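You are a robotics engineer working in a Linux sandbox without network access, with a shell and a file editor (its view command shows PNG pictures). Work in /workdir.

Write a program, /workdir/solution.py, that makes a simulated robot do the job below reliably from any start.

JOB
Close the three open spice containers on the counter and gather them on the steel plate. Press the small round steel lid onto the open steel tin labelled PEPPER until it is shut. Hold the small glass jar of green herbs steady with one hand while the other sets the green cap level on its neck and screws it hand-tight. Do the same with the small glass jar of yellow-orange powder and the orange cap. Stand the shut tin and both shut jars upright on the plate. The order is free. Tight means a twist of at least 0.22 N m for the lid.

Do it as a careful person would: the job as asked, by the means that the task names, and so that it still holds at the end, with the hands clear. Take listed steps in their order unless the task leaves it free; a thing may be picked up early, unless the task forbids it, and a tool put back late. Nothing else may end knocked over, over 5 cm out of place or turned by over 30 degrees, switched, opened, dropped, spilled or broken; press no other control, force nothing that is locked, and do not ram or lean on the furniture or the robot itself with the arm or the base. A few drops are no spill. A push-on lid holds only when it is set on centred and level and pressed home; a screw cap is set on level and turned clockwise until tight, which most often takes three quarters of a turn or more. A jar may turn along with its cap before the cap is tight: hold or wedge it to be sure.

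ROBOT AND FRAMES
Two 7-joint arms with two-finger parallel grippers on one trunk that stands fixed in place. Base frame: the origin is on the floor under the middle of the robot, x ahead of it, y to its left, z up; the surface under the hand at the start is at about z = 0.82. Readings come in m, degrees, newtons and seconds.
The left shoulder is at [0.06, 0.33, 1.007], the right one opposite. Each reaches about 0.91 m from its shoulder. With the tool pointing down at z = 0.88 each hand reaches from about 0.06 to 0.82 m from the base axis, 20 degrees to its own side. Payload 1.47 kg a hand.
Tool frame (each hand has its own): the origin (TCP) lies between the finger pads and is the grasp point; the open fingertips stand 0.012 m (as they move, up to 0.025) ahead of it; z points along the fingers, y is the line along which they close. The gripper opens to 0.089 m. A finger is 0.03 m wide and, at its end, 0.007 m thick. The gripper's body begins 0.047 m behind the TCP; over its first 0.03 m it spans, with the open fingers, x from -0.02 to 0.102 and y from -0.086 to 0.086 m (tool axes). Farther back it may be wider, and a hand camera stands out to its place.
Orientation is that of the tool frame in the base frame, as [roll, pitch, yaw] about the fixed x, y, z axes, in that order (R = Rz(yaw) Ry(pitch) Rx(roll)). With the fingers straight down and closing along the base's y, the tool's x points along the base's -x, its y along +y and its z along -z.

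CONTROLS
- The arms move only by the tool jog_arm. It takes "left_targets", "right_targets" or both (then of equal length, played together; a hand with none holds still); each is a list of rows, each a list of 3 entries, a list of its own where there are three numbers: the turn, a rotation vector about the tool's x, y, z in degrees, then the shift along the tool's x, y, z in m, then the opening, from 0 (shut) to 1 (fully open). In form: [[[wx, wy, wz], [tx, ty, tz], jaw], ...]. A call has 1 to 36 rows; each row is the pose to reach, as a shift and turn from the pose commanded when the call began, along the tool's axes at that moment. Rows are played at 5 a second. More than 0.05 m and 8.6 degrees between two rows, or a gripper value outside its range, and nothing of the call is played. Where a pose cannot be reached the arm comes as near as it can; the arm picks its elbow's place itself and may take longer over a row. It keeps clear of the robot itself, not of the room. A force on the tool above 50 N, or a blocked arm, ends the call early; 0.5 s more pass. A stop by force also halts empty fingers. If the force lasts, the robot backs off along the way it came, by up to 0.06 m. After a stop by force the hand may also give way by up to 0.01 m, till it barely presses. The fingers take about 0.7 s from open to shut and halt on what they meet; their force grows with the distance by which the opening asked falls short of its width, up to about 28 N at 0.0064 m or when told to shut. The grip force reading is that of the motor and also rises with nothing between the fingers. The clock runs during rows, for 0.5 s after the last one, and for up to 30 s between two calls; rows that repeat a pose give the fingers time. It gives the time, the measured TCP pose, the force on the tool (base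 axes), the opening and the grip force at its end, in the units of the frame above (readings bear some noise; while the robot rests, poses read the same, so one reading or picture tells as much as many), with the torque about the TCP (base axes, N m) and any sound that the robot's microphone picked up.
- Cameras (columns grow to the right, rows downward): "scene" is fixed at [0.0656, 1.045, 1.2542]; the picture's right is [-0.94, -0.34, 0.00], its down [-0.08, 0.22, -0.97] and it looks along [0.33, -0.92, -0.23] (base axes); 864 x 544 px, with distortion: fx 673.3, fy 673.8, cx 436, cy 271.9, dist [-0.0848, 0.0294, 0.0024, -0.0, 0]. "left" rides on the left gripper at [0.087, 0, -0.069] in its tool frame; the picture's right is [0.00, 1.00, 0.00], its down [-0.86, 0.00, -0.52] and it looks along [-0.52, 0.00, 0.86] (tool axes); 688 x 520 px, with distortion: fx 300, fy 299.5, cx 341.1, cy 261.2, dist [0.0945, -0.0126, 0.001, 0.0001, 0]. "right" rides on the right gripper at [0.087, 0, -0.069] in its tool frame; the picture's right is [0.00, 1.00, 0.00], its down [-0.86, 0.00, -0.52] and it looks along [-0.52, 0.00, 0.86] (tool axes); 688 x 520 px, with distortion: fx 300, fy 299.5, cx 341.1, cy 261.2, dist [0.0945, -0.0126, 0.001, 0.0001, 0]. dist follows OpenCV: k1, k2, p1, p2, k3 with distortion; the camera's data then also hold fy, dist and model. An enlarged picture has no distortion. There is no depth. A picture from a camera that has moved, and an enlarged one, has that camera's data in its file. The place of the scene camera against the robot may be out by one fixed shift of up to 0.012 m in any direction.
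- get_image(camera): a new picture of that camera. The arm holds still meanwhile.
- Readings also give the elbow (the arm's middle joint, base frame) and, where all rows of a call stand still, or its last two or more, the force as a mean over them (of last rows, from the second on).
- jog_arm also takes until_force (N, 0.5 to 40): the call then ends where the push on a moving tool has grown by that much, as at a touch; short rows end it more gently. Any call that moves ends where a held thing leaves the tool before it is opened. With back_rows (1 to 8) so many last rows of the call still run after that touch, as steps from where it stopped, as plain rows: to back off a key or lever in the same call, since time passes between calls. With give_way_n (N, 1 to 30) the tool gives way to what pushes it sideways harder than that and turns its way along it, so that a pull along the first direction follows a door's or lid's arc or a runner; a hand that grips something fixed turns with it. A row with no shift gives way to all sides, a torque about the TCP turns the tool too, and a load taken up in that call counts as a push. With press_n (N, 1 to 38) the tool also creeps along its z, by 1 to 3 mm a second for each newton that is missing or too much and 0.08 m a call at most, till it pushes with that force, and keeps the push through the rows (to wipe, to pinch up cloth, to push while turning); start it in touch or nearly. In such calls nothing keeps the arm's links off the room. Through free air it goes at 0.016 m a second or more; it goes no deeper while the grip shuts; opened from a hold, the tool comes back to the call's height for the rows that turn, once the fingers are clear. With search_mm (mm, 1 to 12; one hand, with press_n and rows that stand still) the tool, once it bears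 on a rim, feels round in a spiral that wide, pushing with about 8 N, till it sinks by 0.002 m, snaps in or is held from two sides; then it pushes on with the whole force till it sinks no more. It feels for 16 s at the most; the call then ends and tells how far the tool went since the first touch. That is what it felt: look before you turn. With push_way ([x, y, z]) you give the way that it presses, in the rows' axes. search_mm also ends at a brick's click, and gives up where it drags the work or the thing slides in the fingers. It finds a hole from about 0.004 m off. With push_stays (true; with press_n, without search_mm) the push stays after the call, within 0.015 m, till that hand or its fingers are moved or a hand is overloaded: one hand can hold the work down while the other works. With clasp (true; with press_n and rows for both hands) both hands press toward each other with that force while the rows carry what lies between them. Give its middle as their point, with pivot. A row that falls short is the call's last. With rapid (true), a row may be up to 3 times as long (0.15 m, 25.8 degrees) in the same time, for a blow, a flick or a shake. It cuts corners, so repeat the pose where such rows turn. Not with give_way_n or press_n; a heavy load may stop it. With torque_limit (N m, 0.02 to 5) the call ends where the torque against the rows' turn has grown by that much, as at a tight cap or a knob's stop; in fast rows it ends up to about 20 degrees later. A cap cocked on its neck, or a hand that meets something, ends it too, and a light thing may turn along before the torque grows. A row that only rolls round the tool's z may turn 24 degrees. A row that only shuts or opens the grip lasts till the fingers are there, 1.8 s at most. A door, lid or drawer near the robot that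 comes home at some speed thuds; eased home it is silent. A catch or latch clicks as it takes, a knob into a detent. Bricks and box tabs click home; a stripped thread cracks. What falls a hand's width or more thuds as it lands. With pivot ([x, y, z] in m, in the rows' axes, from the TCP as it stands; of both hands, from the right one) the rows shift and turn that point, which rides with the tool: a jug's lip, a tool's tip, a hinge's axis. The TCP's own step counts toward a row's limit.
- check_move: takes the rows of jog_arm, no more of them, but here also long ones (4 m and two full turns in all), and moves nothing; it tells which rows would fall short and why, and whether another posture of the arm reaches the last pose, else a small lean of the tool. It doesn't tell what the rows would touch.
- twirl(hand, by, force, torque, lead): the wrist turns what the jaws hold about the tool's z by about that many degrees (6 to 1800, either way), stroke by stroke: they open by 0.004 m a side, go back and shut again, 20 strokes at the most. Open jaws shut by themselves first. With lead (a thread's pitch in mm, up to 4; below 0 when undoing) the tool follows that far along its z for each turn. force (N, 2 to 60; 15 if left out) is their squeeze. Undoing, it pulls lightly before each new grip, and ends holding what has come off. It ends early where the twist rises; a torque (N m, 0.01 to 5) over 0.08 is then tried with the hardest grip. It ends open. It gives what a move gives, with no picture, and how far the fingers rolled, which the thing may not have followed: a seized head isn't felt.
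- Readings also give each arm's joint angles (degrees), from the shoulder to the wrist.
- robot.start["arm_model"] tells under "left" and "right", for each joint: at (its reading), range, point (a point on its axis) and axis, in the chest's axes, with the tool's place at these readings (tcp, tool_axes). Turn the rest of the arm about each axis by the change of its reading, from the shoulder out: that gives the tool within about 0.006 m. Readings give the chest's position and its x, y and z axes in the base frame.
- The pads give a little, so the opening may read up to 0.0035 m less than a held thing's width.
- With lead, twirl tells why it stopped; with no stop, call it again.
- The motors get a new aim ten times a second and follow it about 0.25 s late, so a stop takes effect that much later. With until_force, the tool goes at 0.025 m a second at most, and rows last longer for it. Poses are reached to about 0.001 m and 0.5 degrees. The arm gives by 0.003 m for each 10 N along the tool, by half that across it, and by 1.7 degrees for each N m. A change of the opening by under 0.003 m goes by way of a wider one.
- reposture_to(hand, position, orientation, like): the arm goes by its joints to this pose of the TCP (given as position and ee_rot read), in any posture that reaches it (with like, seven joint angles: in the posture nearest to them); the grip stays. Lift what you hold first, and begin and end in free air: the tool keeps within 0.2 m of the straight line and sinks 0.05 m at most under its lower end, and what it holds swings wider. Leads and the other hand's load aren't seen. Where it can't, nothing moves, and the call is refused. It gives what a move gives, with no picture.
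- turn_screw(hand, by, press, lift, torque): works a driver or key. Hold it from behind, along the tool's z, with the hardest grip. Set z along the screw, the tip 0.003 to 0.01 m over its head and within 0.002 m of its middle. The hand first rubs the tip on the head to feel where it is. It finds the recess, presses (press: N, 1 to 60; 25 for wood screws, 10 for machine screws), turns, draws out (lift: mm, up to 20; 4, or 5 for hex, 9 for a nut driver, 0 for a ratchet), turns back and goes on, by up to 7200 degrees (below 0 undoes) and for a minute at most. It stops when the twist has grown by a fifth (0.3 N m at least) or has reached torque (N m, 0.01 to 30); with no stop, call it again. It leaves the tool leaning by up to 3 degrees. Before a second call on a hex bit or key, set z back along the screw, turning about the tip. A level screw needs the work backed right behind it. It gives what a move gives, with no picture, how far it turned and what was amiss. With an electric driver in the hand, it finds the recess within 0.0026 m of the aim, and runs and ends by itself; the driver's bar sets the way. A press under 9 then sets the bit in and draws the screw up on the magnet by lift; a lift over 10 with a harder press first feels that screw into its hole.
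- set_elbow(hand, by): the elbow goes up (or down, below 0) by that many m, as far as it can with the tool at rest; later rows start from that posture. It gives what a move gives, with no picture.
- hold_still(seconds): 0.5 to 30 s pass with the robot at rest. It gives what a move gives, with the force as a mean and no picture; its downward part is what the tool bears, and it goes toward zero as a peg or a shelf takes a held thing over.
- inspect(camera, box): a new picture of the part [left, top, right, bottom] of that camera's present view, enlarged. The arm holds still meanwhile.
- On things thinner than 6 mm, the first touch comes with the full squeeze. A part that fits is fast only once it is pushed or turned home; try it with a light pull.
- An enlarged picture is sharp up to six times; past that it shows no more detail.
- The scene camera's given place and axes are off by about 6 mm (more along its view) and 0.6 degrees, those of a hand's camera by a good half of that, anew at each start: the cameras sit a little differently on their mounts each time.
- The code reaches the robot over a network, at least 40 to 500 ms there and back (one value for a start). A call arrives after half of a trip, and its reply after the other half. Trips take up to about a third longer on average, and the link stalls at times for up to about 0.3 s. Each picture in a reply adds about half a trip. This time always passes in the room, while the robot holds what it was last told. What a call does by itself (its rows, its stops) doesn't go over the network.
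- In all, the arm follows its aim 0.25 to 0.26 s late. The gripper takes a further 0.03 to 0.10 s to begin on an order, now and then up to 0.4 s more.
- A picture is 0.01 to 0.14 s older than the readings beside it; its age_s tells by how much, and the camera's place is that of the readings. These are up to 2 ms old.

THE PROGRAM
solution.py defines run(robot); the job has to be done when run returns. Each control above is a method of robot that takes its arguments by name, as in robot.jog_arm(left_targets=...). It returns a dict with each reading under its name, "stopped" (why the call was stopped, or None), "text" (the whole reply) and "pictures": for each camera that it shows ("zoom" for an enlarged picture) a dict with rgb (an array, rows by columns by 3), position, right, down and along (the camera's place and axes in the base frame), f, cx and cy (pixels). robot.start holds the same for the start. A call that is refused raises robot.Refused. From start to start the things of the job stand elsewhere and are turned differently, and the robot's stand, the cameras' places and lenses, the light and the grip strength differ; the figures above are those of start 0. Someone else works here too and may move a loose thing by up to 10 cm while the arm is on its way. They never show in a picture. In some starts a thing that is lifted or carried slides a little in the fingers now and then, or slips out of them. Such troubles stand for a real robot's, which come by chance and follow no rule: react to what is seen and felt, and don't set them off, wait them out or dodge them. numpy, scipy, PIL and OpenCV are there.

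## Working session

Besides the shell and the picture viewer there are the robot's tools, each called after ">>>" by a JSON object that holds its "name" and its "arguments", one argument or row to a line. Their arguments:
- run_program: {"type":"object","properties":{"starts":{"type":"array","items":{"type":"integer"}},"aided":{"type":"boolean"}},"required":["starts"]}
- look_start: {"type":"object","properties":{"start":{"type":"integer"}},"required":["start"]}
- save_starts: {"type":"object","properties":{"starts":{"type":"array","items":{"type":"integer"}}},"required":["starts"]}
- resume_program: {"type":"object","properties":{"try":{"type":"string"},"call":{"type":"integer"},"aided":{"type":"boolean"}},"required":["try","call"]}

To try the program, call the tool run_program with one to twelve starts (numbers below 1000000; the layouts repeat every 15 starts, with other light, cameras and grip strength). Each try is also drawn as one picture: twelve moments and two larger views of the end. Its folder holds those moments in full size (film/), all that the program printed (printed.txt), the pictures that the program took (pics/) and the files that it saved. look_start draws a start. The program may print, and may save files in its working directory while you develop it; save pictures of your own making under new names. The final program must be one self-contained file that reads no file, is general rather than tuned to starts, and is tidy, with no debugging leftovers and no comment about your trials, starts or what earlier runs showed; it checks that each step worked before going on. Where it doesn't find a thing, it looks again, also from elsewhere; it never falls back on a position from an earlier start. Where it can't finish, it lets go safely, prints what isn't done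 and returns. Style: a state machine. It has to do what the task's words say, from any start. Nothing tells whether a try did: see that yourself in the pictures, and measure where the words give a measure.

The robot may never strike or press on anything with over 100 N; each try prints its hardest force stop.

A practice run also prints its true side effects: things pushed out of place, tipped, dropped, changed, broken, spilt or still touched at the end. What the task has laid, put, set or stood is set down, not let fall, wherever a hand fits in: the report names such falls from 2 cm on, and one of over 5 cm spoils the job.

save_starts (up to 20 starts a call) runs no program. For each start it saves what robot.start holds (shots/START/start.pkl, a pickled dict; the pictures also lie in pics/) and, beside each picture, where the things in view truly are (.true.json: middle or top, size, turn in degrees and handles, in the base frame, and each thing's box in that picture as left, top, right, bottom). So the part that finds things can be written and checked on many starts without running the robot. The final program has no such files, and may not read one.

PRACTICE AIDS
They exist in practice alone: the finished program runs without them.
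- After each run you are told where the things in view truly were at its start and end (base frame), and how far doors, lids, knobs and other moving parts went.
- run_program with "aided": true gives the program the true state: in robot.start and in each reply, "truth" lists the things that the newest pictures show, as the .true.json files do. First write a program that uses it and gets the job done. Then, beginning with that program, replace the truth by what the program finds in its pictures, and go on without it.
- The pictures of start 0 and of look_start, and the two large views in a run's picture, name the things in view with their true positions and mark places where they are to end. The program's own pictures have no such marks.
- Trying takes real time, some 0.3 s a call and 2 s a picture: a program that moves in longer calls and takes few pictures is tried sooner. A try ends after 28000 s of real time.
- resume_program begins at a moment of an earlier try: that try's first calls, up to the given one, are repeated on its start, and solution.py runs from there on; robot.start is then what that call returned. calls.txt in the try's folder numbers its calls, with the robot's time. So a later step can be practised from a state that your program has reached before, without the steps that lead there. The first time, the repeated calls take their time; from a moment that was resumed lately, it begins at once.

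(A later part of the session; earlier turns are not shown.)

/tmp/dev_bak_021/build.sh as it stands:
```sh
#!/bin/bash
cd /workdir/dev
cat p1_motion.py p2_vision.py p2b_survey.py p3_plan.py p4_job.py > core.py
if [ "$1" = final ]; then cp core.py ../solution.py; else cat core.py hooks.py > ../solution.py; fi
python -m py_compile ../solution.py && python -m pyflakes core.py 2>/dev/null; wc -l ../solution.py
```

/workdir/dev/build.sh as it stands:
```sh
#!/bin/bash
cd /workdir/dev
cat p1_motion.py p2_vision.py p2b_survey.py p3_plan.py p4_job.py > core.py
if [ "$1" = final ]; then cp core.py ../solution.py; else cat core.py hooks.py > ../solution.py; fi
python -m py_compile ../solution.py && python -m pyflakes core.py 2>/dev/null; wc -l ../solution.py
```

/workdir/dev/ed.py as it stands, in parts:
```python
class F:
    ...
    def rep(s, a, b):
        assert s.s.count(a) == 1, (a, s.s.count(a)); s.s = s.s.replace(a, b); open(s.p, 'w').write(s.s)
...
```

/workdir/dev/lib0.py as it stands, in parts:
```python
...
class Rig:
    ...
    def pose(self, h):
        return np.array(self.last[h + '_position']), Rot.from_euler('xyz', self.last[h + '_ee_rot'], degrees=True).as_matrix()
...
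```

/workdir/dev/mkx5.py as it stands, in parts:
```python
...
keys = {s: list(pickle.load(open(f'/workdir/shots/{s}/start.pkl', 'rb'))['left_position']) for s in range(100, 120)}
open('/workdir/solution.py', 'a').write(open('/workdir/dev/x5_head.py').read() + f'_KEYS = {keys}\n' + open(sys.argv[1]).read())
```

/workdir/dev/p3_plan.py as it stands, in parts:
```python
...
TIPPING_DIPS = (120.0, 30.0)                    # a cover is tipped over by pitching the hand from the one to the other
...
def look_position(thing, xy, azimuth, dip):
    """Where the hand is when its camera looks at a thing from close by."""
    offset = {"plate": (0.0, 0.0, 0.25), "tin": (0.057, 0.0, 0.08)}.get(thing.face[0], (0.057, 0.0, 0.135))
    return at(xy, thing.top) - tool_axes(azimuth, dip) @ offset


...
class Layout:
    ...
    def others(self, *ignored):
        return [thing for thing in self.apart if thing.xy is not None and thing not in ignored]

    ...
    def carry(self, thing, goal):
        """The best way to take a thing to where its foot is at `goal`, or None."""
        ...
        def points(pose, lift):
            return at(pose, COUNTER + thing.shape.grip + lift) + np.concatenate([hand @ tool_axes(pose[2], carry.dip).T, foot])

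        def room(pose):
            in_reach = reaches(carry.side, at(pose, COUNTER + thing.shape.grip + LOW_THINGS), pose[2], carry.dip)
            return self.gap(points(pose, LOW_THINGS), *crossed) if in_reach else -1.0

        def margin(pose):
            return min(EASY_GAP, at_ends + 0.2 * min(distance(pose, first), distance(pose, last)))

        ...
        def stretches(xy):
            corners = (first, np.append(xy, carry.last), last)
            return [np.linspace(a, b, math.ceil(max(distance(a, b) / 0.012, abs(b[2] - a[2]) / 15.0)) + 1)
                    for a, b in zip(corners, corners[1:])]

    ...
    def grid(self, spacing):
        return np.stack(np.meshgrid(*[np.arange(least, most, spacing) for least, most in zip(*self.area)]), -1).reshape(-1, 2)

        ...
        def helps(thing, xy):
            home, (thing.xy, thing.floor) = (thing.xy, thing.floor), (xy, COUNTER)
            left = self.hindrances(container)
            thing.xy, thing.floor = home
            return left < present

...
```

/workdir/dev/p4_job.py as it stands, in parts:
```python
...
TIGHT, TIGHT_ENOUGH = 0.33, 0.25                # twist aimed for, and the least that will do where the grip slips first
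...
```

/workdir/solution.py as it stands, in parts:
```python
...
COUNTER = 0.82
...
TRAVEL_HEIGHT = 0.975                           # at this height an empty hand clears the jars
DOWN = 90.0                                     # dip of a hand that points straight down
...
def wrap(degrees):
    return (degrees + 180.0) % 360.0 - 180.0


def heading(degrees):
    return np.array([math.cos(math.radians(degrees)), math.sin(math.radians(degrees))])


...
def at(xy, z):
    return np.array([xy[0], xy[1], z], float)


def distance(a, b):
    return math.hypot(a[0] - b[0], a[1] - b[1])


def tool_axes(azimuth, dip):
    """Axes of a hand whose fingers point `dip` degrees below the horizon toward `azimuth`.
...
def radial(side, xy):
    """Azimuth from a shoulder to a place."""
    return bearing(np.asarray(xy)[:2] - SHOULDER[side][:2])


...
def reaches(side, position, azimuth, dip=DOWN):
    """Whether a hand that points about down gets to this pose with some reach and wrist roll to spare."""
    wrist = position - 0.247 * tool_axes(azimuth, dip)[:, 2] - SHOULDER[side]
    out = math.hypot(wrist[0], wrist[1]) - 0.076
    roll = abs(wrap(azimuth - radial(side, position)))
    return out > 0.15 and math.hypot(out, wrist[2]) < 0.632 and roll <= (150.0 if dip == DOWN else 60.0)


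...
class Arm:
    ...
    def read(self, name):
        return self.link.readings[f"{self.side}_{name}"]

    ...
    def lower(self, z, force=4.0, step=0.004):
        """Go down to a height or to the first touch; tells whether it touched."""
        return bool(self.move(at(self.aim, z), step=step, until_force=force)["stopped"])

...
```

```bash
cd /workdir/dev; sed -n 311,600p p4_job.py; cat hooks.py
```

```text
    def gather(self):
        """Stand the shut container on the plate."""
        self.look_at_plate()
        self.shift(self.container, self.layout.slot(self.container))
        return State.SURVEY

    def review(self):
        """Look at the plate and at each container on it, and take the hands away."""
        gathered = [container for container in self.containers if self.layout.gathered(container)]
        self.look_at_plate()
        for container in gathered:
            if not self.layout.gathered(container):
                raise Trouble(f"the {container.name} is not on the plate's floor")
        self.stand_by(self.arms["left"], PARKING)
        return State.DONE

    def recover(self):
        """Put down what is carried, let go, get the hands clear, and begin again from what can be seen."""
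        for arm in self.arms.values():
            arm.resync()
            if arm.load and arm.set_opening(0.0) < EMPTY:
                arm.load.strayed = True
                self.unload(arm)
        self.withdraw()
        for arm in self.arms.values():
            if arm.load:
                self.put_aside(arm)
        for arm in self.arms.values():
            self.stand_by(arm, PARKING)
        return State.SURVEY if self.troubles <= MOST_TROUBLES else State.DONE

    # ------------------------------------------------------------ looking and feeling

    def shift_of(self, arm):
        return 0.0 if arm.mount is None else arm.axes @ arm.mount

    def wide_view(self, arm):
        return WideView(self.link.call("get_image", camera=arm.side)["pictures"][arm.side], self.shift_of(arm))

    def identify(self, views):
        """Update the places of the things from wide views; tells whether all that should show do.

        A thing that doesn't show is taken to be where it was, until a close look has missed it there.
        """
        found, complete = [], True
        for thing in self.layout.apart:
            options = [(score, xy, floor, True) for score, xy, floor in self.layout.sightings(thing, views, found)]
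            if thing.xy is not None:
                options.append((LEAST_LIKENESS + 0.09, thing.xy, thing.floor, thing.floor == PLATE_FLOOR))
            options = [(score - thing.doubt(xy), xy, *more) for score, xy, *more in options]
            score, xy, floor, seen = max(options, key=lambda option: option[0], default=(0.0, None, None, False))
            thing.lost = score < LEAST_LIKENESS
            complete = complete and seen and not thing.lost
            if not thing.lost:
                self.layout.place(thing, xy, floor)
                found.append(thing)
        return complete

    def zoom(self, arm, point, half):
        """An enlarged picture of what lies within about `half` of a point."""
        local = CAMERA_AXES.T @ (arm.axes.T @ (point - arm.position) - CAMERA)
        middle = np.array([343.0, 260.0]) + 300.0 * local[:2] / local[2]
        span = 300.0 * half / local[2] * np.array([1.32, 1.0])
        box = np.clip([middle - span, middle + span], 0, (688, 520)).astype(int)
        return self.link.call("inspect", camera=arm.side, box=box.ravel().tolist())["pictures"]["zoom"]

    def close_picture(self, arm, thing):
        return self.zoom(arm, at(thing.xy, thing.top), 1.5 * thing.radius + 0.013)

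    def locate(self, arm, thing, azimuth, dip=DOWN):
        """Measure a thing's place from close by; gives the view."""
        for _ in range(3):
            arm.fly(look_position(thing, thing.xy, azimuth, dip), azimuth, dip)
            view, expected = View(self.close_picture(arm, thing), self.shift_of(arm)), thing.xy
            if not self.layout.measure(thing, view):
                break
            if distance(thing.xy, expected) < 0.012:
                return view
        thing.misses.append(thing.xy)
        raise Trouble(f"the {thing.name} is not where it was seen")

    def look_at_plate(self):
        """Measure the places of the plate and of the containers on it."""
        plate, arm = self.layout["plate"], self.arms["left"]
        self.make_way(arm)
        view = self.locate(arm, plate, radial("left", plate.xy), LEANING)
        for container in self.containers:
            if container.floor == PLATE_FLOOR and not self.layout.measure(container, view):
                if container.strayed:
                    container.misses.append(container.xy)
                container.strayed = True
                raise Trouble(f"the {container.name} is not where it was put")

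    def check_place(self, arm, thing, tolerance):
        """See with the camera of a hand that has come near a thing that it has stayed in its place."""
        name, foot = thing.face
        if all(distance(xy, thing.xy) > tolerance for _, xy in candidates([self.wide_view(arm)], name, foot)[:2]):
            raise Trouble(f"the {thing.name} is not where it was seen")

    def check_load(self, arm):
        if not arm.load.fills(arm.read("gripper_width")):
            raise Trouble(f"the {arm.load.name} has slipped")

    def feel_flats(self, arm, thing):
        """Gauge the width of the tin or lid between the fingers from five sides; gives the azimuth at which it is least."""
        azimuths, widths = arm.azimuth + FACET * np.linspace(0.4, -0.4, 5), []
        for azimuth in azimuths:
            arm.go(azimuth=azimuth, rest=1)
            widths.append(arm.set_opening(0.0))
            arm.set_opening(thing.opening)
            if not thing.fills(widths[-1]):
                thing.misses.append(thing.xy)
                raise Trouble(f"the {thing.name} is not between the fingers")
        guesses = azimuths.mean() + FACET * np.linspace(-0.5, 0.5, 121)[:, None]
        to_corner = FACET / 2 - np.abs(nearest_flats(guesses, azimuths) - azimuths)
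        return guesses[np.std(widths - 2 * thing.radius * np.cos(np.radians(to_corner)), axis=1).argmin(), 0]

    def twist(self):
        """The twist between the two hands about the vertical."""
        return (self.arms["right"].read("ft_torque")[2] - self.arms["left"].read("ft_torque")[2]) / 2

    # ------------------------------------------------------------ handling

    def stand_by(self, arm, pose, dip=DOWN):
        """Bring an empty hand to a pose high over its own side, in the arm's usual posture."""
        x, y, z, azimuth = np.array(pose) * (1.0, OUTWARD[arm.side], 1.0, OUTWARD[arm.side])
        if np.linalg.norm(arm.aim - (x, y, z)) > 0.01:
            if arm.aim[2] < TRAVEL_HEIGHT + 0.04:
                arm.move(at(arm.aim, TRAVEL_HEIGHT + 0.05))
            arm.opening = FULL_OPENING
            arm.repose(np.array([x, y, z]), azimuth, dip, upright_posture(arm.side, (x, y)))
            arm.set_opening(FULL_OPENING)

    def make_way(self, arm):
        self.stand_by(self.arms["left" if arm.side == "right" else "right"], PARKING)

    def withdraw(self):
        """Open the hands that carry nothing and take them away, a level one backward first. A cover is only lifted a little."""
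        for arm in reversed(self.arms.values()):
            if arm.dip < 45.0:
                arm.set_opening(FULL_OPENING)
                arm.move(arm.aim - HOLD_RUN * arm.aim_axes[:, 2], step=0.02)
                arm.move(arm.aim - 0.03 * arm.aim_axes[:, 2] + 0.12 * UP)
                self.stand_by(arm, PARKING)
            elif not arm.load:
                if arm.read("gripper_width") > EMPTY:
                    arm.set_opening(max(arm.opening, arm.read("gripper_width") + 0.016))
                arm.move(at(arm.aim, max(arm.aim[2], TRAVEL_HEIGHT)), step=0.03)
            elif arm.load not in self.containers:
                arm.move(arm.aim + 0.025 * UP, step=0.01)

    def grip_azimuth(self, arm, thing, dip=DOWN):
        grip = self.layout.grip(arm.side, thing, dip=dip)
        if not grip:
            raise Trouble(f"there is no room for the hand at the {thing.name}")
        return grip[1]

    def approach(self, arm, thing, dip=DOWN):
        """Look at a thing from close by, with the hand opened and turned to grip it."""
        arm.set_opening(thing.opening)
        self.locate(arm, thing, self.grip_azimuth(arm, thing, dip), dip)

    def reach_down(self, arm, position, azimuth=None):
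        """Take the open hand over a place and down to it; a touch on the way is trouble."""
        arm.go(at(position, arm.aim[2]), azimuth)
        if arm.aim[2] > COUNTER + 0.14:
            arm.go(at(position, COUNTER + 0.14))
        arm.go(position, step=0.005, until_force=4.0)

    def pick(self, arm, thing):
        """Grip the thing that a hand has approached."""
        foot = at(thing.xy, thing.floor)
        self.reach_down(arm, foot + thing.shape.grip * UP, None if thing.lying is None else self.grip_azimuth(arm, thing))
        if thing.name == "lid" and not thing.perched:
            arm.go(azimuth=self.feel_flats(arm, thing), rest=1)
        if not thing.fills(arm.set_opening(0.0)):
            raise Trouble(f"the {thing.name} is not between the fingers")
        arm.load, arm.load_foot = thing, arm.axes.T @ (foot - arm.position) * (1.0, 0.0, 1.0)

    def carry_to(self, arm, position, azimuth=None, **options):
        arm.go(position, azimuth, step=0.02, **options)
        self.check_load(arm)

    def transport(self, arm, xy, azimuth):
        """Take what a hand grips over a place, as low as the way allows.

        It may slide in the fingers, and must not be dragged then. So over the bare counter it goes in rising hops, with a dip
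        in between that tells whether it hangs lower than it did; and a container that is lifted higher stops at a touch.
        """
        thing, hopped = arm.load, False
        for pose, lift in self.layout.way(thing, Carry(arm.side, arm.dip, arm.azimuth, arm.unwound(xy, azimuth)), xy):
            lowest, highest = self.layout.floor_at(arm.aim) + thing.shape.grip + np.array(HOP)
            if (hopped or not lift) and arm.aim[2] > lowest and arm.lower(lowest, force=3.0):
                raise Trouble(f"the {thing.name} has slid down in the fingers")
            first, last = [COUNTER + thing.shape.grip + lift] * 2 if lift else (lowest, highest)
            if arm.aim[2] < first - 0.001:
                self.carry_to(arm, at(arm.aim, first))
            guard = {"until_force": 3.5} if lift and thing in self.containers else {}
            self.carry_to(arm, at(pose, last), pose[2], **guard)
            hopped = not lift

    def shift(self, thing, foot):
        """Carry a thing to where its foot is at this place."""
        carry = self.layout.carry(thing, foot)
        if not carry:
            raise Trouble(f"neither hand can carry the {thing.name}")
        arm = self.arms[carry.side]
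        self.make_way(arm)
        self.approach(arm, thing, carry.dip)
        self.pick(arm, thing)
        self.transport(arm, foot, carry.last)
        if foot[2] == PLATE_FLOOR:
            self.check_place(arm, self.layout["plate"], 0.011)
        self.set_down(arm, foot)
        arm.rise()

    def set_down(self, arm, foot):
        """Lower what a hand carries until it stands, and let go of it."""
        position = foot - arm.aim_axes @ arm.load_foot
        arm.go(at(position, arm.aim[2]), step=0.02)
        touched = arm.lower(position[2] - 0.014, force=3.0, step=0.003)
        self.check_load(arm)
        if not touched or arm.position[2] > position[2] + 0.022:
            raise Trouble(f"the {arm.load.name} found no footing")
        arm.load.strayed = False
        self.let_go(arm)

    def unload(self, arm):
        """Note that what a hand carried now rests under it."""
        thing, xy = arm.load, arm.load_place[:2]
        thing.xy, thing.floor, arm.load = xy, self.layout.floor_at(xy), None
        if thing.lying is not None:
            thing.lying = arm.azimuth

    def let_go(self, arm):
        opening = arm.load.opening
        self.unload(arm)
        arm.set_opening(opening)

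    def put_aside(self, arm):
        """Set what a hand carries down on a free part of the counter, or else where it is. It may hang lower than it did.

        A cover that comes to rest at its container's height is fitted after all, and has brought the container along.
        """
        thing, dip = arm.load, DOWN if arm.dip > (DOWN + LEANING) / 2 else LEANING
        thing.xy, thing.floor, thing.strayed = arm.load_place[:2], COUNTER, True
        stays = self.layout.is_free(thing, thing.xy, 0.004) and self.layout.grip(arm.side, thing, dip=dip)
        for xy in [] if stays else self.layout.free_places(thing):
            grip = self.layout.grip(arm.side, thing, at(xy, COUNTER), dip)
            if grip:
                for pose, lift in self.layout.way(thing, Carry(arm.side, dip, arm.azimuth, arm.unwound(xy, grip[1])), xy):
                    arm.move(at(arm.aim, max(arm.aim[2], COUNTER + thing.shape.grip + lift + 0.04)), step=0.02)
                    arm.move(at(pose, arm.aim[2]), pose[2], dip, step=0.02)
                break
        arm.lower(COUNTER + thing.shape.grip - 0.014, force=3.0)
        for container in self.containers:
            if self.layout.cover_for(container) is thing and abs(arm.load_place[2] - COUNTER - thing.shape.seat) < 0.01:
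                container.cover, arm.load = thing, container
        self.let_go(arm)
        arm.move(at(arm.aim, TRAVEL_HEIGHT), step=0.03)

    def quarter_turn(self, arm, cover, flat):
        """Tip the cover between the open fingers backward by a quarter turn: from flat onto its side, or from its side flat."""
        heights, tips = (cover.shape.height / 2, 0.98 * cover.radius), tip_length(2 * cover.radius)
        before, after = heights if flat else heights[::-1]
        middle = np.array([0.006, 0.0, tips] if flat else [-0.008, 0.0, tips - 0.004])
        steep, shallow = TIPPING_DIPS

        def position(height, dip):
            return at(cover.xy, COUNTER + height) - tool_axes(arm.azimuth, dip) @ middle

        arm.go(position(0.06, arm.dip))
        arm.go(position(0.06, steep), dip=steep)
        arm.go(position(before, steep), step=0.004, until_force=4.0)
        if not cover.fills(arm.set_opening(0.0)):
            raise Trouble(f"the {cover.name} is not between the fingers")
        arm.go(position(0.06, steep), step=0.01)
        arm.go(position(0.06, shallow), dip=shallow)
        arm.lower(position(after - 0.006, shallow)[2], force=2.5, step=0.002)
        arm.set_opening(cover.opening)


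def run(robot):
    Job(robot).run()


# ================================================================ DEV HOOKS
import pickle as _pickle, time as _time, traceback as _tb
MOST_TROUBLES = 7
_LOG = []; _TRUTH = [None]
_NAMES = {'lid': 'pepper tin lid', 'tin': 'pepper tin', 'plate': 'steel dinner plate', 'cap': 'lid', 'jar': 'spice jar'}
def _true(name, near):
    T = [t for t in (_TRUTH[0] or []) if t['name'] == _NAMES[name.split()[-1]]]
    return min(T, key=lambda t: np.linalg.norm(np.array(t['centre'])[:len(near)] - near)) if T else None
_call = Link.call
_N = [0]; _F = open('trace.txt', 'w'); _TAG = ['']; _JOB = [None]
def _p(*a): print(*a, file=_F, flush=True)
def _call2(self, control, **kw):
    r = _call(self, control, **kw); _N[0] += 1
    if r.get('truth'): _TRUTH[0] = r['truth']
    extra = [l[:200] for l in r['text'].split('\n') if l.startswith(('heard', 'the left tool went', 'the right tool went'))]
    if r.get('stopped') or extra:
        s = 'left' if 'left_targets' in kw or kw.get('hand') == 'left' else 'right'
        _p('     call', _N[0], s[0], r.get(s + '_position'), 'F', r.get(s + '_force'), 'w', r.get(s + '_gripper_width'),
           (r.get('stopped') or '').replace('the force on the tool changed by as much as was asked', 'touch').split('; the commanded')[0][:120], extra or '')
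    for k, pic in r.get('pictures', {}).items():
        _LOG.append(dict(n=_N[0], key=k, side=kw.get('camera'), pic=pic, truth=r.get('truth'), tag=_TAG[0], mount=_JOB[0].arms[kw.get('camera') or 'left'].mount,
                         known={t.name: (t.xy, t.floor, t.face) for t in _JOB[0].layout.apart},
                         readings={k: v for k, v in self.readings.items() if k not in ('pictures', 'arm_model', 'truth', 'text')}))
    return r
Link.call = _call2
def _wrap_state(name):
    f = getattr(Job, name)
    def g(self):
        _p(f'{name.upper()} call {_N[0]} t {self.link.readings["time_s"]}', self.container.name if self.container else '')
        _TAG[0] = name
        try: return f(self)
        except Trouble as e:
            _p('  TROUBLE', e, 'call', _N[0], {s: (a.read('position'), a.read('gripper_width')) for s, a in self.arms.items()}); raise
    setattr(Job, name, g)
for _s in State:
    if _s is not State.DONE: _wrap_state(_s.name.lower())
_fit = fit_resting; _fitc = fit_cover; _LAST = [None]
def fit_resting(*a, **k):
    _LAST[0] = _fit(*a, **k); return _LAST[0]
def fit_cover(*a, **k):
    _LAST[0] = _fitc(*a, **k); return _LAST[0]
_measure = Layout.measure
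def _measure2(self, thing, view):
    before, face = thing.xy, thing.face
    ok = _measure(self, thing, view)
    xy, rise, shown, *more = _LAST[0]; t = _true(thing.name, xy)
    _LOG[-1].setdefault('measured', []).append((thing.name, face, before)); _LOG[-1]['tag'] = 'locate ' + _LOG[-1]['measured'][0][0]
    _p(f'   measure call {_N[0]} {_LOG[-1]["side"][0]} {thing.name}/{face[0]} xy {xy.round(4)} moved {distance(xy, before) * 1000:.1f} rise {rise * 1000:.1f} shown {shown:.2f}' + ' REJECTED' * (not ok), more if any(more) else '',
       t and f'ERR {((xy - t["centre"][:2]) * 1000).round(1)} z {t["centre"][2]} tilt {t.get("tilt")} yaw {t.get("yaw")}' or '')
    return ok
Layout.measure = _measure2
_flats = Job.feel_flats
def _flats2(self, arm, thing):
    v = _flats(self, arm, thing); t = _true(thing.name, thing.xy)
    _p(f'   flats {thing.name} {v:.1f}', t and f'ERR {(v - t["yaw"]) % 30 - 15:.1f}' or ''); return v
Job.feel_flats = _flats2
_cp = Job.check_place; _cands = candidates; _LASTC = [None]
def candidates(*a, **k):
    _LASTC[0] = _cands(*a, **k); return _LASTC[0]
def _cp2(self, arm, thing, tol):
    tag = _TAG[0]; _TAG[0] = 'over ' + thing.name
    try: _cp(self, arm, thing, tol)
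    finally: _TAG[0] = tag; _p('   place check', thing.name, *[f'{distance(xy, thing.xy) * 1000:.0f}/{s:.2f}' for s, xy in _LASTC[0][:3]])
Job.check_place = _cp2
_way = Layout.way
def _way2(self, thing, carry, goal):
    t = _time.process_time(); legs = _way(self, thing, carry, goal)
    _p(f'   way {thing.name} {carry.side[0]} dip {carry.dip:.0f} az {carry.first:.0f}>{carry.last:.0f} lifts', *[f'{l * 1000:.0f}' for _, l in legs], f'({_time.process_time() - t:.1f}s)'); return legs
Layout.way = _way2
_twist = Job.twist
def _twist2(self):
    v = _twist(self); a = self.arms['right']
    _F.write(f'[{a.azimuth:.0f} {v:.2f}] '); return v
Job.twist = _twist2
_wd = Job.withdraw
def _wd2(self):
    _p(''); _wd(self)
Job.withdraw = _wd2
_ident = Job.identify
def _ident2(self, views):
    m = _ident(self, views); _p('   identify', {t.name: None if t.xy is None else t.xy.round(3).tolist() + [t.floor] * bool(t.floor != COUNTER) + ['LOST'] * bool(t.lost) for t in self.layout.apart}, m); return m
Job.identify = _ident2
def _main(job): job.run()
def run(robot):
    job = _JOB[0] = Job(robot)
    try: _main(job)
    except Exception: _p(_tb.format_exc()); print(_tb.format_exc()[-600:])
    _p('END t', job.link.readings['time_s'], 'calls', _N[0], 'troubles', job.troubles, {s: a.mount for s, a in job.arms.items()})
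    print('troubles', job.troubles)
    for e in _LOG: e['pic'] = {k: (cv2.imencode('.jpg', v, [cv2.IMWRITE_JPEG_QUALITY, 96, cv2.IMWRITE_JPEG_SAMPLING_FACTOR, 0x111111])[1] if k == 'rgb' else v) for k, v in e['pic'].items()}
    _pickle.dump(_LOG, open('log.pkl', 'wb'))
```

```bash
cd /workdir/dev; sed -i '1{/^$/d}' p3_plan.py; head -3 p3_plan.py; tail -3 p2b_survey.py | cat -A | cut -c1-80; ./build.sh final; cd ..; awk '{ if (length($0) > 130) n++; if (length($0)>m) m=length($0) } END { print n, m }' solution.py; awk '{ if (length($0) > 132) print FNR": "length($0) }' solution.py; python - <<'E'
import re,ast
s=open('/workdir/solution.py').read()
print('triple blanks', [s[:m.start()].count('\n') for m in re.finditer(r'\n\n\n\n',s)])
t=ast.parse(s)
names=set()
for n in ast.walk(t):
    if isinstance(n,(ast.FunctionDef,ast.ClassDef)): names.add(n.name)
    if isinstance(n,ast.Name) and isinstance(n.ctx,ast.Store): names.add(n.id)
    if isinstance(n,ast.Attribute) and isinstance(n.ctx,ast.Store): names.add(n.attr)
    if isinstance(n,ast.alias): names.add(n.asname or n.name)
print([n for n in sorted(names) if len(re.findall(r'\b'+n+r'\b',s))<2])
for m in re.finditer(r'(.*\n)(.*\n)# -----',s): print(repr(m.group(1)[-20:]),repr(m.group(2)[-20:]))
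E
```

```text
# ---------------------------------------------------------------- the things and the room between them

        found.append((score, (peak + weights @ nearby[bests] / weights.sum())[:2
    return sorted(found, key=lambda candidate: -candidate[0])$
$
1466 ../solution.py
6 136
400: 134
725: 136
867: 136
triple blanks []
['__getitem__', 'calibrate', 'choose', 'fetch', 'gather', 'gauge', 'make_room', 'press', 'recover', 'review', 'screw', 'set_cap', 'set_lid', 'survey', 'take_off', 'turn_over']
'\n' '\n'
'\n' '\n'
'\n' '\n'
'lambda fit: fit[2])\n' '\n'
'\n' '\n'
'\n' '\n'
```

```bash
cd /workdir/dev; cat ed.py; python - <<'E'
import re
for f in ['p1_motion','p2_vision','p2b_survey','p3_plan','p4_job']:
    s=open(f+'.py').read().strip('\n')+'\n'
    if f!='p1_motion': s='\n\n'+s
    open(f+'.py','w').write(s)
E
./build.sh final; awk '{ if (length($0) > 126) print FNR": "length($0)": "$0 }' ../solution.py
```

```text
class F:
    def __init__(s, p): s.p = '/workdir/dev/' + p; s.s = open(s.p).read()
    def rep(s, a, b):
        assert s.s.count(a) == 1, (a, s.s.count(a)); s.s = s.s.replace(a, b); open(s.p, 'w').write(s.s)
    def between(s, a, b, new):
        i = s.s.index(a); j = s.s.index(b, i + 1) if b else len(s.s); s.s = s.s[:i] + new + s.s[j:]; open(s.p, 'w').write(s.s)
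1467 ../solution.py
325: 127:     """Points on the outline of a thing as this view sees it, counted from its foot, and the outward normals in the picture."""
391: 127:     """How much darker a cover's upper face is just inside its rim than to either side; an upturned one shows such a groove."""
400: 134:     """Fit a loose cover. Gives what fit_resting gives, the azimuth of its axis if it lies on its side, and whether it is upturned."""
446: 130:     HUES = {"green": (98.0, 155.0, 0.22), "olive": (56.0, 92.0, 0.22), "orange": (14.0, 46.0, 0.34), "yellow": (31.0, 56.0, 0.50)}
711: 130:         return np.maximum(out - [thing.radius for thing in others], hollow - out), points[:, 2:] - [thing.top for thing in others]
720: 127:         beneath = [other for other in self.others() if other.top <= foot[2] + 0.01 and distance(other.xy, foot) < other.radius]
722: 131:         rolls = range(-140, 141, 10) if thing.lying is None else [wrap(thing.lying + way - radial(side, foot)) for way in (0, 180)]
726: 136:             if all(reaches(side, place, azimuth, dip) for place in (at(foot, TRAVEL_HEIGHT), look_position(thing, foot, azimuth, dip))):
755: 127:             return at(pose, COUNTER + thing.shape.grip + lift) + np.concatenate([hand @ tool_axes(pose[2], carry.dip).T, foot])
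775: 130:         corners = sorted([last[:2], first[:2], *self.grid(0.04)], key=lambda xy: distance(first, xy) + 1.001 * distance(xy, last))
776: 132:         corner = next((xy for xy in corners if all(room(pose) >= margin(pose) for pose in np.concatenate(stretches(xy)))), last[:2])
793: 129:             if 0.30 < wrist < 0.62 and first - last >= 45.0 and reaches("right", look_position(jar, jar.xy, first, DOWN), first):
857: 131:             if self.carry(thing, at(xy, COUNTER)) and all(helps(thing, xy + 0.01 * heading(angle)) for angle in (0, 90, 180, 270)):
868: 136:                 placed = at(xy, COUNTER + 0.025) + np.concatenate([points @ tool_axes(azimuth, dip).T for dip in (*TIPPING_DIPS, DOWN)])
1098: 127:             on = arm.dip > DOWN - 1.5 and arm.lower(level[2] - 0.014, force=3.0, step=0.002) and arm.aim[2] < level[2] - 0.0035
1174: 130:                 tight = min(twists[-2:]) > TIGHT or (len(twists) > 6 and min(np.median(twists[-6:]), *twists[-2:]) > TIGHT_ENOUGH)
1321: 128:         """Open the hands that carry nothing and take them away, a level one backward first. A cover is only lifted a little."""
1446: 128:         """Tip the cover between the open fingers backward by a quarter turn: from flat onto its side, or from its side flat."""
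```

```bash
cd /workdir/dev; export PYTHONPATH=$PYTHONPATH:/workdir/dev; cp ../solution.py /tmp/before_fmt.py; python - <<'E'
from ed import F
v=F('p2_vision.py')
v.rep('"""Points on the outline of a thing as this view sees it, counted from its foot, and the outward normals in the picture."""','"""Points on a thing\'s outline as this view sees it, counted from its foot, and the outward normals in the picture."""')
v.rep('"""How much darker a cover\'s upper face is just inside its rim than to either side; an upturned one shows such a groove."""','"""How much darker a cover\'s upper face is just inside its rim than to either side, as it is on an upturned one."""')
v.rep('"""Fit a loose cover. Gives what fit_resting gives, the azimuth of its axis if it lies on its side, and whether it is upturned."""',
      '"""Fit a loose cover.\n\n    Gives what fit_resting gives, the azimuth of its axis if it lies on its side, and whether it is upturned.\n    """')
s=F('p2b_survey.py')
s.rep('''HUES = {"green": (98.0, 155.0, 0.22), "olive": (56.0, 92.0, 0.22), "orange": (14.0, 46.0, 0.34), "yellow": (31.0, 56.0, 0.50)}''',
'''HUES = {"green": (98.0, 155.0, 0.22), "olive": (56.0, 92.0, 0.22),          # first and last hue, and least saturation
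            "orange": (14.0, 46.0, 0.34), "yellow": (31.0, 56.0, 0.50)}''')
p=F('p3_plan.py')
p.rep('''        return np.maximum(out - [thing.radius for thing in others], hollow - out), points[:, 2:] - [thing.top for thing in others]''',
'''        return (np.maximum(out - [thing.radius for thing in others], hollow - out),
                points[:, 2:] - [thing.top for thing in others])''')
p.rep('''        beneath = [other for other in self.others() if other.top <= foot[2] + 0.01 and distance(other.xy, foot) < other.radius]''',
'''        beneath = [other for other in self.others()
                   if other.top <= foot[2] + 0.01 and distance(other.xy, foot) < other.radius]''')
p.rep('''        rolls = range(-140, 141, 10) if thing.lying is None else [wrap(thing.lying + way - radial(side, foot)) for way in (0, 180)]
''','''        rolls = (range(-140, 141, 10) if thing.lying is None
                 else [wrap(thing.lying + way - radial(side, foot)) for way in (0, 180)])
''')
p.rep('''            if all(reaches(side, place, azimuth, dip) for place in (at(foot, TRAVEL_HEIGHT), look_position(thing, foot, azimuth, dip))):''',
'''            if all(reaches(side, place, azimuth, dip)
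                   for place in (at(foot, TRAVEL_HEIGHT), look_position(thing, foot, azimuth, dip))):''')
p.rep('''            return at(pose, COUNTER + thing.shape.grip + lift) + np.concatenate([hand @ tool_axes(pose[2], carry.dip).T, foot])''',
'''            position = at(pose, COUNTER + thing.shape.grip + lift)
            return position + np.concatenate([hand @ tool_axes(pose[2], carry.dip).T, foot])''')
p.rep('''        corners = sorted([last[:2], first[:2], *self.grid(0.04)], key=lambda xy: distance(first, xy) + 1.001 * distance(xy, last))
        corner = next((xy for xy in corners if all(room(pose) >= margin(pose) for pose in np.concatenate(stretches(xy)))), last[:2])''',
'''        corners = sorted([last[:2], first[:2], *self.grid(0.04)],
                         key=lambda xy: distance(first, xy) + 1.001 * distance(xy, last))
        corner = next((xy for xy in corners if all(room(pose) >= margin(pose) for pose in np.concatenate(stretches(xy)))),
                      last[:2])''')
p.rep('''            if 0.30 < wrist < 0.62 and first - last >= 45.0 and reaches("right", look_position(jar, jar.xy, first, DOWN), first):''',
'''            if (0.30 < wrist < 0.62 and first - last >= 45.0
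                    and reaches("right", look_position(jar, jar.xy, first, DOWN), first)):''')
p.rep('''            if self.carry(thing, at(xy, COUNTER)) and all(helps(thing, xy + 0.01 * heading(angle)) for angle in (0, 90, 180, 270)):''',
'''            if (self.carry(thing, at(xy, COUNTER))
                    and all(helps(thing, xy + 0.01 * heading(angle)) for angle in (0, 90, 180, 270))):''')
p.rep('''                placed = at(xy, COUNTER + 0.025) + np.concatenate([points @ tool_axes(azimuth, dip).T for dip in (*TIPPING_DIPS, DOWN)])''',
'''                placed = at(xy, COUNTER + 0.025) + np.concatenate([points @ tool_axes(azimuth, dip).T
                                                                   for dip in (*TIPPING_DIPS, DOWN)])''')
j=F('p4_job.py')
j.rep('''            on = arm.dip > DOWN - 1.5 and arm.lower(level[2] - 0.014, force=3.0, step=0.002) and arm.aim[2] < level[2] - 0.0035''',
'''            on = (arm.dip > DOWN - 1.5 and arm.lower(level[2] - 0.014, force=3.0, step=0.002)
                  and arm.aim[2] < level[2] - 0.0035)''')
j.rep('''                tight = min(twists[-2:]) > TIGHT or (len(twists) > 6 and min(np.median(twists[-6:]), *twists[-2:]) > TIGHT_ENOUGH)''',
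'''                tight = (min(twists[-2:]) > TIGHT
                         or (len(twists) > 6 and min(np.median(twists[-6:]), *twists[-2:]) > TIGHT_ENOUGH))''')
j.rep('"""Open the hands that carry nothing and take them away, a level one backward first. A cover is only lifted a little."""','"""Open the empty hands and take them away, a level one backward first. A held cover is only lifted a little."""')
j.rep('"""Tip the cover between the open fingers backward by a quarter turn: from flat onto its side, or from its side flat."""','"""Tip the cover between the open fingers back by a quarter turn: from flat onto its side, or from its side flat."""')
E
./build.sh final; awk '{ if (length($0) > 126) print FNR": "length($0)": "$0 }' ../solution.py; python - <<'E'
import ast,difflib
a=ast.unparse(ast.parse(open('/tmp/before_fmt.py').read())).split('\n'); b=ast.unparse(ast.parse(open('/workdir/solution.py').read())).split('\n')
for l in difflib.unified_diff(a,b,n=0,lineterm=''): print(l[:150])
E
cp ../solution.py /workdir/dev/final_a.py
```

```text
1483 ../solution.py
--- 
+++ 
@@ -284 +284 @@
-    """Points on the outline of a thing as this view sees it, counted from its foot, and the outward normals in the picture."""
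+    """Points on a thing's outline as this view sees it, counted from its foot, and the outward normals in the picture."""
@@ -342 +342 @@
-    """How much darker a cover's upper face is just inside its rim than to either side; an upturned one shows such a groove."""
+    """How much darker a cover's upper face is just inside its rim than to either side, as it is on an upturned one."""
@@ -350 +350,4 @@
-    """Fit a loose cover. Gives what fit_resting gives, the azimuth of its axis if it lies on its side, and whether it is upturned."""
+    """Fit a loose cover.
+
+    Gives what fit_resting gives, the azimuth of its axis if it lies on its side, and whether it is upturned.
+    """
@@ -666 +669,2 @@
-            return at(pose, COUNTER + thing.shape.grip + lift) + np.concatenate([hand @ tool_axes(pose[2], carry.dip).T, foot])
+            position = at(pose, COUNTER + thing.shape.grip + lift)
+            return position + np.concatenate([hand @ tool_axes(pose[2], carry.dip).T, foot])
@@ -1210 +1214 @@
-        """Open the hands that carry nothing and take them away, a level one backward first. A cover is only lifted a little."""
+        """Open the empty hands and take them away, a level one backward first. A held cover is only lifted a little."""
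@@ -1335 +1339 @@
-        """Tip the cover between the open fingers backward by a quarter turn: from flat onto its side, or from its side flat."""
+        """Tip the cover between the open fingers back by a quarter turn: from flat onto its side, or from its side flat."""
```

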